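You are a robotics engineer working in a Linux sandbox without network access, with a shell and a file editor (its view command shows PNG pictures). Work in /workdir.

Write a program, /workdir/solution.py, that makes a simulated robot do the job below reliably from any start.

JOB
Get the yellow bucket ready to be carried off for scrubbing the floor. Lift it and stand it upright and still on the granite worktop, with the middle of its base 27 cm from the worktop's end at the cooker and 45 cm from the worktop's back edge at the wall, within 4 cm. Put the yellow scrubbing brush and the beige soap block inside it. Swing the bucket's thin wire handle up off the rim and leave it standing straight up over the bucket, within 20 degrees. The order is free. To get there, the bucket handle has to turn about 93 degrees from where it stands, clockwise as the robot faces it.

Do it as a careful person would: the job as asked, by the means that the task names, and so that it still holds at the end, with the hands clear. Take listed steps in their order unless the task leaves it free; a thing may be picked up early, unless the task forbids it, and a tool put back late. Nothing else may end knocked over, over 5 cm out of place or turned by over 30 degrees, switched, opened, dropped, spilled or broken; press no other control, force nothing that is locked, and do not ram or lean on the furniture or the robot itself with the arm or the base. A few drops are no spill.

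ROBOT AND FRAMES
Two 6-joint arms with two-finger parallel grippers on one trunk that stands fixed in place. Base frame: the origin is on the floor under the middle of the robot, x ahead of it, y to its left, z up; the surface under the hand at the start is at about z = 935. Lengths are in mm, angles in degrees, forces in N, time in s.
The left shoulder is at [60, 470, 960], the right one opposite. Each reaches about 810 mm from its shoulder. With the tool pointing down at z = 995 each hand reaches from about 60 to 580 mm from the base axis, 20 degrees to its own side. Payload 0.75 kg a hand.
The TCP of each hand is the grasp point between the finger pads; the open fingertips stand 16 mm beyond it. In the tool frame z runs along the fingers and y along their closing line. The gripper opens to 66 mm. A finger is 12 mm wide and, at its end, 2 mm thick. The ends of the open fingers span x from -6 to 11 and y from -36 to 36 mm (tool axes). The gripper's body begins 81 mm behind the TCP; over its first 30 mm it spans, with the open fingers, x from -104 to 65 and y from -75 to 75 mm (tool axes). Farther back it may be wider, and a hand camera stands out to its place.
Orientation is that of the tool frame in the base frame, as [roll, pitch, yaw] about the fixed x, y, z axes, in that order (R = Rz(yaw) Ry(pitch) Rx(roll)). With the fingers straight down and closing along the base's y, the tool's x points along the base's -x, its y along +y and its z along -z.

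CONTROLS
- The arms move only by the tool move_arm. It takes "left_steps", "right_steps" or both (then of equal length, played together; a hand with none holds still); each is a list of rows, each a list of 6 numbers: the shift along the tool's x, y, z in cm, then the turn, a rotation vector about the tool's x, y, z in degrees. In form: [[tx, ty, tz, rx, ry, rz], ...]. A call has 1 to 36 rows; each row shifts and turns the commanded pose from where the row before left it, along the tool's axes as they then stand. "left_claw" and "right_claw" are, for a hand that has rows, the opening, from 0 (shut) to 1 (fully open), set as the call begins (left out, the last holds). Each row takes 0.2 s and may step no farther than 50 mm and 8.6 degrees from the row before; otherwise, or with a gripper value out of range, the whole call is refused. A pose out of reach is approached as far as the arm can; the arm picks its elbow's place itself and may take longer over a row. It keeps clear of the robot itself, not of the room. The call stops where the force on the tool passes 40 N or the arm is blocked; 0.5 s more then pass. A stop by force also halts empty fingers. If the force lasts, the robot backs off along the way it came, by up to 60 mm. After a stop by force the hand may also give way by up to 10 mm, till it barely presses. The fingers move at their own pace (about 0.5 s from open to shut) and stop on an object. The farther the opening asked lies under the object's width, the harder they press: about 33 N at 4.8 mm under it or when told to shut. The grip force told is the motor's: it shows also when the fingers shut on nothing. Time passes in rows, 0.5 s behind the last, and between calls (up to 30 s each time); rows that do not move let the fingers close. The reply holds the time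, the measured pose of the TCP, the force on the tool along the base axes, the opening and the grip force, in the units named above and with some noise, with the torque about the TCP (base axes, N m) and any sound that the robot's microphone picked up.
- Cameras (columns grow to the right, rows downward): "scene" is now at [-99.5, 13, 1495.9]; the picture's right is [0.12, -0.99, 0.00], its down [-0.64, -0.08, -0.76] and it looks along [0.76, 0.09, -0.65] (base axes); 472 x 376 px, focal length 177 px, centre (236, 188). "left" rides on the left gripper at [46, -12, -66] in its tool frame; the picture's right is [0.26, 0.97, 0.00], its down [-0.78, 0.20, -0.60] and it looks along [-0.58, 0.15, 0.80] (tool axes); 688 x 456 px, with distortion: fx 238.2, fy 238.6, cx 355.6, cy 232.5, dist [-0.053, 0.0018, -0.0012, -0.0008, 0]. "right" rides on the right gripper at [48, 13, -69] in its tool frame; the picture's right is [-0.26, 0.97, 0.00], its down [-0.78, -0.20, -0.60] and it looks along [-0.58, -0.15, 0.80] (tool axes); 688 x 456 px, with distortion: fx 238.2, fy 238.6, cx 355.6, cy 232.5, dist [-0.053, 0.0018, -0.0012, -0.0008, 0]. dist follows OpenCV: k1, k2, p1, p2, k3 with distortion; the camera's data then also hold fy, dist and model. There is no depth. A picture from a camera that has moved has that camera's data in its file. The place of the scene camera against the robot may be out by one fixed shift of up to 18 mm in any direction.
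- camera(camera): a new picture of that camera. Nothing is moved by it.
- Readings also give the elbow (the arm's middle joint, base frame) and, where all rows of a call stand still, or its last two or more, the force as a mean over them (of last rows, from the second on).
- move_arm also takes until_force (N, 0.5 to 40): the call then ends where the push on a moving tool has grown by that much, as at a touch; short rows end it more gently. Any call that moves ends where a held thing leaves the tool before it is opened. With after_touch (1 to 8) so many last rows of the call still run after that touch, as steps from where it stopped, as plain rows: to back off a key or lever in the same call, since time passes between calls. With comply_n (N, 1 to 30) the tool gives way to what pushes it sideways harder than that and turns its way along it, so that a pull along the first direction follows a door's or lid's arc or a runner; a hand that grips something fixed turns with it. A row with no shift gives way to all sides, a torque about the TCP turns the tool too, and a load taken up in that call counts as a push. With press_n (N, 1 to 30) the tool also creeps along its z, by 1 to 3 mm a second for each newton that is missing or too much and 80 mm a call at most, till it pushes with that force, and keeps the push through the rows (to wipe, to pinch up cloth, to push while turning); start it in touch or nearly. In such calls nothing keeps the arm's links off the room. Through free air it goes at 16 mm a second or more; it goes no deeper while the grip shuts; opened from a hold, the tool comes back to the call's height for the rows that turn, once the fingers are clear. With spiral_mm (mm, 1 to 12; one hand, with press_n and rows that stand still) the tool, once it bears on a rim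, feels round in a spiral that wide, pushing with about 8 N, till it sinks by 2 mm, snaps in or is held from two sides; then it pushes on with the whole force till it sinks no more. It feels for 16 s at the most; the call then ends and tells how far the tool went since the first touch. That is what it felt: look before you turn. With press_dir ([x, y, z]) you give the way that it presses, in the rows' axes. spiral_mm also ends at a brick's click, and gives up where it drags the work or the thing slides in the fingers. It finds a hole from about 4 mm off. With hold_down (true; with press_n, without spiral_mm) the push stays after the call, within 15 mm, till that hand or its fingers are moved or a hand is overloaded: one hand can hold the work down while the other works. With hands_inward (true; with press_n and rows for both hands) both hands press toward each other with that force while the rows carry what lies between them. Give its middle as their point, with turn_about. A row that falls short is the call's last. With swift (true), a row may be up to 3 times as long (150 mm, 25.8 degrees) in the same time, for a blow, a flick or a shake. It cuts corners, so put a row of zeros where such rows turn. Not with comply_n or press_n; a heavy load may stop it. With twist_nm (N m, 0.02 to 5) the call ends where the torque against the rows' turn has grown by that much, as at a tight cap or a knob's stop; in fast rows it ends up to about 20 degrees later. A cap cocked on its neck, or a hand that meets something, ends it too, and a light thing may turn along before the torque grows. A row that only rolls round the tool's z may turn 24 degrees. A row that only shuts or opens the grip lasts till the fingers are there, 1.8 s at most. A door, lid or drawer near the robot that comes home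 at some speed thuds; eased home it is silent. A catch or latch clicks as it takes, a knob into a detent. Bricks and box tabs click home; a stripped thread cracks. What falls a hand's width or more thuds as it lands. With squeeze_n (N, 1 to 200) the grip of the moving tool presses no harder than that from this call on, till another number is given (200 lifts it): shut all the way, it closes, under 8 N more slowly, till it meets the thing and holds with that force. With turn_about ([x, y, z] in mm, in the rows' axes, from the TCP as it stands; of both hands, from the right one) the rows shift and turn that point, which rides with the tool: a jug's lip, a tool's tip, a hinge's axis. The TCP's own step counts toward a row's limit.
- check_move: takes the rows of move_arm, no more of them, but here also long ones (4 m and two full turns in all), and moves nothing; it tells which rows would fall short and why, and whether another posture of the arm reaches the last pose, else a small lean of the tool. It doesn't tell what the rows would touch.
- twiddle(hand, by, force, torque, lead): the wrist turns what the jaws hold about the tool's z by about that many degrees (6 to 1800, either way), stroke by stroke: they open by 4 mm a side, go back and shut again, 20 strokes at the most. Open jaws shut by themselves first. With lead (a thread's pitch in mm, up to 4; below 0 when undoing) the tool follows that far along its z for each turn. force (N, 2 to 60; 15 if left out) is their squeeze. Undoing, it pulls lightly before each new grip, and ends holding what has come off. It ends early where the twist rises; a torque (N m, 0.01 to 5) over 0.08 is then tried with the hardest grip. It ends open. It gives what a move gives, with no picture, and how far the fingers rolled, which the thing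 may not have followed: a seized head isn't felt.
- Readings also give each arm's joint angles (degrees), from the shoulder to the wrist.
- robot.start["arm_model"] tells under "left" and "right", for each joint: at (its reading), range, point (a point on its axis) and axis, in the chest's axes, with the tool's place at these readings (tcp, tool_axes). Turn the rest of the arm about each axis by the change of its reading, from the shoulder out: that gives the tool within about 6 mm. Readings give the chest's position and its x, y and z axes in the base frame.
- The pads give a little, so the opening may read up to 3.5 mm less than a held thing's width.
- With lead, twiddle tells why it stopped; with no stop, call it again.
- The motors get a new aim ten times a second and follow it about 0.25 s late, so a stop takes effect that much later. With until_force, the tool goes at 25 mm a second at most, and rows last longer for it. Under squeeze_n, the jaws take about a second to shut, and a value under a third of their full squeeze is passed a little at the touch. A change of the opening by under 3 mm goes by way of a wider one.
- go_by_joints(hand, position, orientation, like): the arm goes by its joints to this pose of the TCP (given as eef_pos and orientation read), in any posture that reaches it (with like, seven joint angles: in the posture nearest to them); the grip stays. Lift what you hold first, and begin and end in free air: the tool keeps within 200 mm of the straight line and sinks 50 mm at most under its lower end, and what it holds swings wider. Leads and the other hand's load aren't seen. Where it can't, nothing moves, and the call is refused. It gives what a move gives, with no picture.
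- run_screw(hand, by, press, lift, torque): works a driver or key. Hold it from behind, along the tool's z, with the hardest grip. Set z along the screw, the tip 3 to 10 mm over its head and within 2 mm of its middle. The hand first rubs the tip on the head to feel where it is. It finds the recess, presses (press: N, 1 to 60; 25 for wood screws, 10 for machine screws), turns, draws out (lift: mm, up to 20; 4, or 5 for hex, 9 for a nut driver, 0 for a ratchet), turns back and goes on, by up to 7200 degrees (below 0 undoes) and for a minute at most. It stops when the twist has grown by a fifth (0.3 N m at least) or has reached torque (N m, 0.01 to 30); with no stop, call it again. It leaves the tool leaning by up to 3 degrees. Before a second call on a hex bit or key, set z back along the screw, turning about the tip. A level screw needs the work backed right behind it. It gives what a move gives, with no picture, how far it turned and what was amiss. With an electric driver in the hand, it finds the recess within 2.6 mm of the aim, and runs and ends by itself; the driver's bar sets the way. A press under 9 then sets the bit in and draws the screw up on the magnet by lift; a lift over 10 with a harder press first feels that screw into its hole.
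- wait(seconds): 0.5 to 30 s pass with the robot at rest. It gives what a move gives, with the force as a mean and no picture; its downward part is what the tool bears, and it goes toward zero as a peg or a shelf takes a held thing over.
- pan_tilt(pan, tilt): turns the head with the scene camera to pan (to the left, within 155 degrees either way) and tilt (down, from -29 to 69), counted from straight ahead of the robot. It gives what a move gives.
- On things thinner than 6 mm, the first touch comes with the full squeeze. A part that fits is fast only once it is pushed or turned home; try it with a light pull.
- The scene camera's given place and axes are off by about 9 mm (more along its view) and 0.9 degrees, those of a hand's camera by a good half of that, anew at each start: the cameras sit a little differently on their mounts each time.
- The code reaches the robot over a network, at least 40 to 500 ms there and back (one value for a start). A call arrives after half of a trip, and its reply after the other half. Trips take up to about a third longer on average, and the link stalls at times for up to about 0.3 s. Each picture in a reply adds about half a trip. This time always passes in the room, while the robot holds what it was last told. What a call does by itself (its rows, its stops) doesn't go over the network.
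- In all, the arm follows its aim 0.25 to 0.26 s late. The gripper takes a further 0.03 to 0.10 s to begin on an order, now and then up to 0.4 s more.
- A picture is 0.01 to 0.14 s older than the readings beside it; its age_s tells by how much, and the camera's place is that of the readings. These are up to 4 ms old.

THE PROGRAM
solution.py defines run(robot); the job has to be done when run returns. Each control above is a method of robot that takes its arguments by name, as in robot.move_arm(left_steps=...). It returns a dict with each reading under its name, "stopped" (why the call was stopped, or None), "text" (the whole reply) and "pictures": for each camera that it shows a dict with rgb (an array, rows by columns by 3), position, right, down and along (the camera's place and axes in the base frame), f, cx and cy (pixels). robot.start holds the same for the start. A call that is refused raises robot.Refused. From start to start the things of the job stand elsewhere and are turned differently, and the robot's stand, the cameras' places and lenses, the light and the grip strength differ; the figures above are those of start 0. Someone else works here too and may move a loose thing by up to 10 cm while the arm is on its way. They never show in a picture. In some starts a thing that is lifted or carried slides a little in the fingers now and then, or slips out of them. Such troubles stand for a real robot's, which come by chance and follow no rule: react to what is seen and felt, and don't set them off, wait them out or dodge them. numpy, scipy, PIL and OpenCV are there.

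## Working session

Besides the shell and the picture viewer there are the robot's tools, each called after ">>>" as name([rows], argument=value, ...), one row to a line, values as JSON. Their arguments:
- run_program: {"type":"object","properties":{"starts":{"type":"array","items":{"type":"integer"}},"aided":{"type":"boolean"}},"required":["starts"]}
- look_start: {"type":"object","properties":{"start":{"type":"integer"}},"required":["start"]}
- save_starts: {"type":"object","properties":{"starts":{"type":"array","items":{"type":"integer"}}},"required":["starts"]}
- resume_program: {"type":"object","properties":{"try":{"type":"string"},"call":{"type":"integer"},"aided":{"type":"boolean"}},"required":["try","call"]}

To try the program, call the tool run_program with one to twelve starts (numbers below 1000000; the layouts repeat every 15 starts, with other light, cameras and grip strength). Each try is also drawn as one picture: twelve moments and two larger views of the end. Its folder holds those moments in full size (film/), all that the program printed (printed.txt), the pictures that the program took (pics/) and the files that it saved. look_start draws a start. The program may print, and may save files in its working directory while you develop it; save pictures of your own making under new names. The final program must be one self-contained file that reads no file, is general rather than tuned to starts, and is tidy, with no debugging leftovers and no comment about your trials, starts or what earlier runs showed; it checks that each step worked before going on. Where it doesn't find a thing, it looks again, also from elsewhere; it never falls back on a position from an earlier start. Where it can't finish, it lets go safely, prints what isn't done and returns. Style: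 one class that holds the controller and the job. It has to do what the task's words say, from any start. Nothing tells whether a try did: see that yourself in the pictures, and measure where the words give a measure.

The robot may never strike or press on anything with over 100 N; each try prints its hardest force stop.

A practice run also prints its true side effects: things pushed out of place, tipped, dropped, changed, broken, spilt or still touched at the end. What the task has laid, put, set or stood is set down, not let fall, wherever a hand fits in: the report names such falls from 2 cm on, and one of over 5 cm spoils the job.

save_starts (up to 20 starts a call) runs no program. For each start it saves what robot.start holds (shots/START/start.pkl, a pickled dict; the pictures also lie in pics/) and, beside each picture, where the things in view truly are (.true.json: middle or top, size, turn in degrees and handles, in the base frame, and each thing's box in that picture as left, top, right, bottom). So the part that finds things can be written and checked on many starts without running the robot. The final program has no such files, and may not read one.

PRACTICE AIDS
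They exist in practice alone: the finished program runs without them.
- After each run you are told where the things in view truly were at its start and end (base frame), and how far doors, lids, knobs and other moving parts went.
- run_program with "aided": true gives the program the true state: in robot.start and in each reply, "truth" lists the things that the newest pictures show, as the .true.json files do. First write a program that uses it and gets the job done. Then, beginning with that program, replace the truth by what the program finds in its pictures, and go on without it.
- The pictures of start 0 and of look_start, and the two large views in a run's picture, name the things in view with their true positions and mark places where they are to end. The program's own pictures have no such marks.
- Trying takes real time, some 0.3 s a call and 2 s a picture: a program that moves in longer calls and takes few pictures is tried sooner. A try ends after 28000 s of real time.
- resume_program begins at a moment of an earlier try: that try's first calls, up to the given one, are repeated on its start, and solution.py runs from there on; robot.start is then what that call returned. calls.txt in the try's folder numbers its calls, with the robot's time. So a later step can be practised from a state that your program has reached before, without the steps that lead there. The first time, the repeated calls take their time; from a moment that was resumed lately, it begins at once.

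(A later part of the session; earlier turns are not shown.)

View /workdir/dev/inside.png

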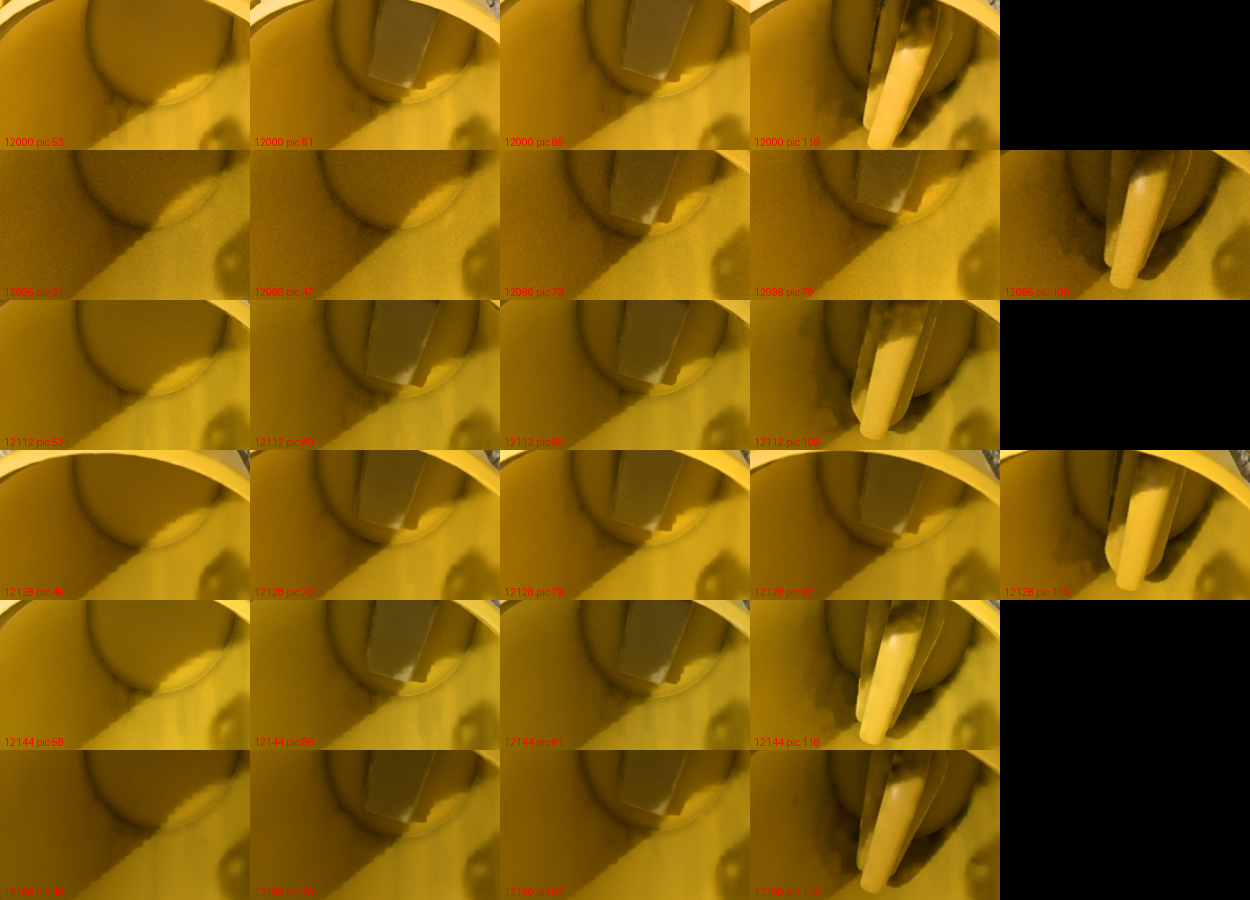

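View /workdir/runs/043_start12160/film.png

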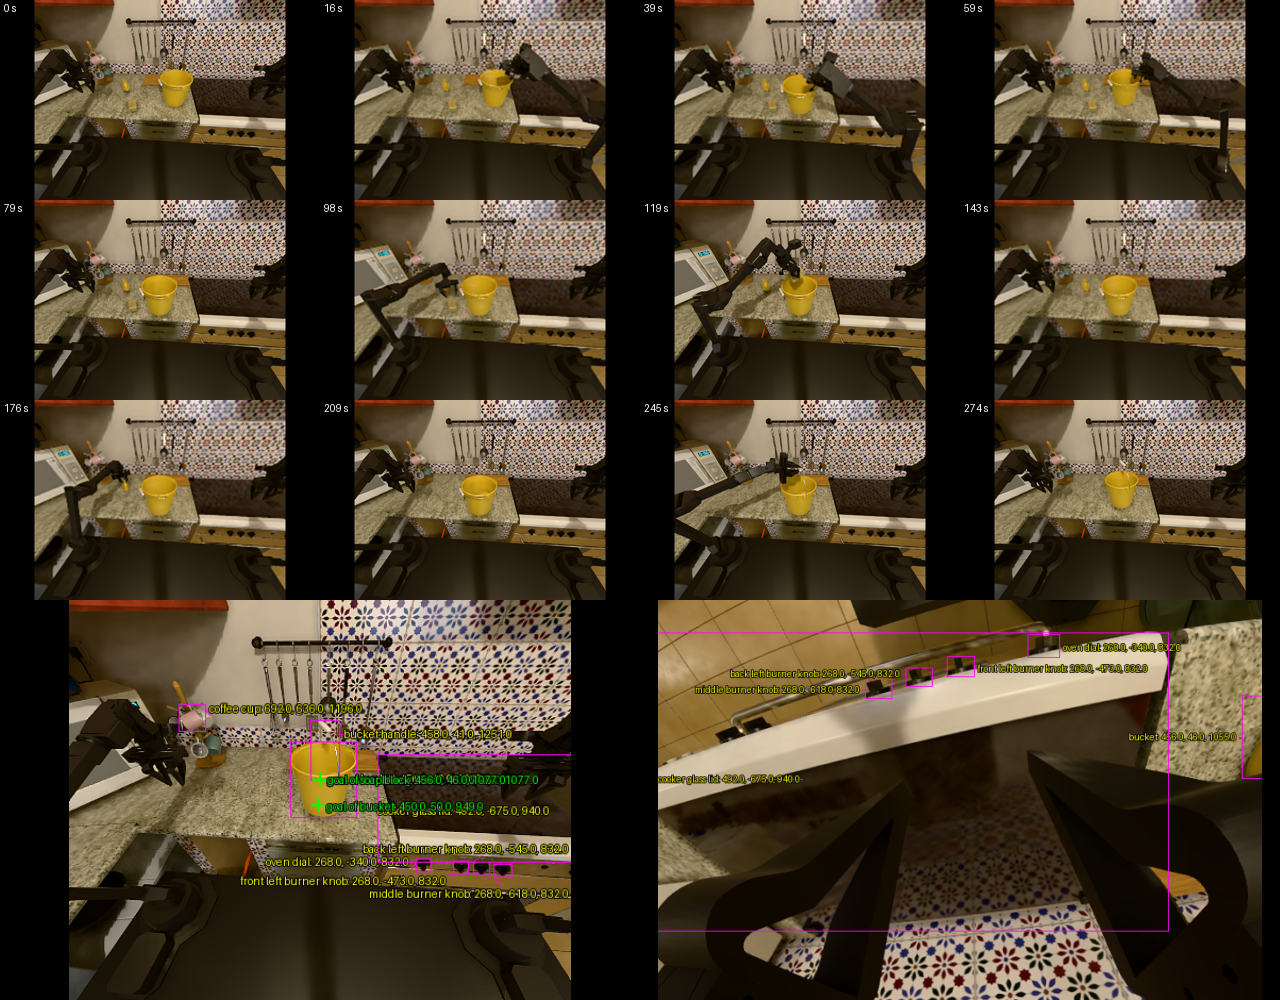

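```bash
cd /workdir; cmp solution.py dev/main.py && cmp solution.py runs/044_start12224/solution.py && cmp solution.py runs/043_start12000/solution.py && echo identical; grep -nE "open\(|pickle|truth|import |sleep" solution.py; grep -c "^class " solution.py; grep -n "print(" solution.py; cat runs/04[34]_*/printed.txt | sort | uniq -c
python - <<'E'
import ast,re
src=open('solution.py').read(); t=ast.parse(src)
names=[n.name for n in ast.walk(t) if isinstance(n,ast.FunctionDef)]+[x.id for n in t.body if isinstance(n,ast.Assign) for x in ast.walk(n.targets[0]) if isinstance(x,ast.Name)]
print('unused:',[n for n in names if len(re.findall(r'\b'+n+r'\b',src))<2])
E
```

```text
identical
10:import contextlib
11:import itertools
12:import math
13:from types import SimpleNamespace
15:import cv2
16:import numpy as np
17:from scipy.spatial.transform import Rotation
1
859:                print("Looking again:", trouble)
1350:                print("Trying again:", trouble)
1354:        print("Not done: " + "; ".join(self.undone(1.0)) if self.undone(1.0) else "The bucket stands ready.")
     15 The bucket stands ready.
      2 Trying again: no hand can carry the bucket by its rim
      1 Trying again: the brush has been moved
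      1 Trying again: the bucket has been moved
      1 Trying again: the right hand cannot reach there
      1 Trying again: the soap is not where it was
unused: ['__init__']
```

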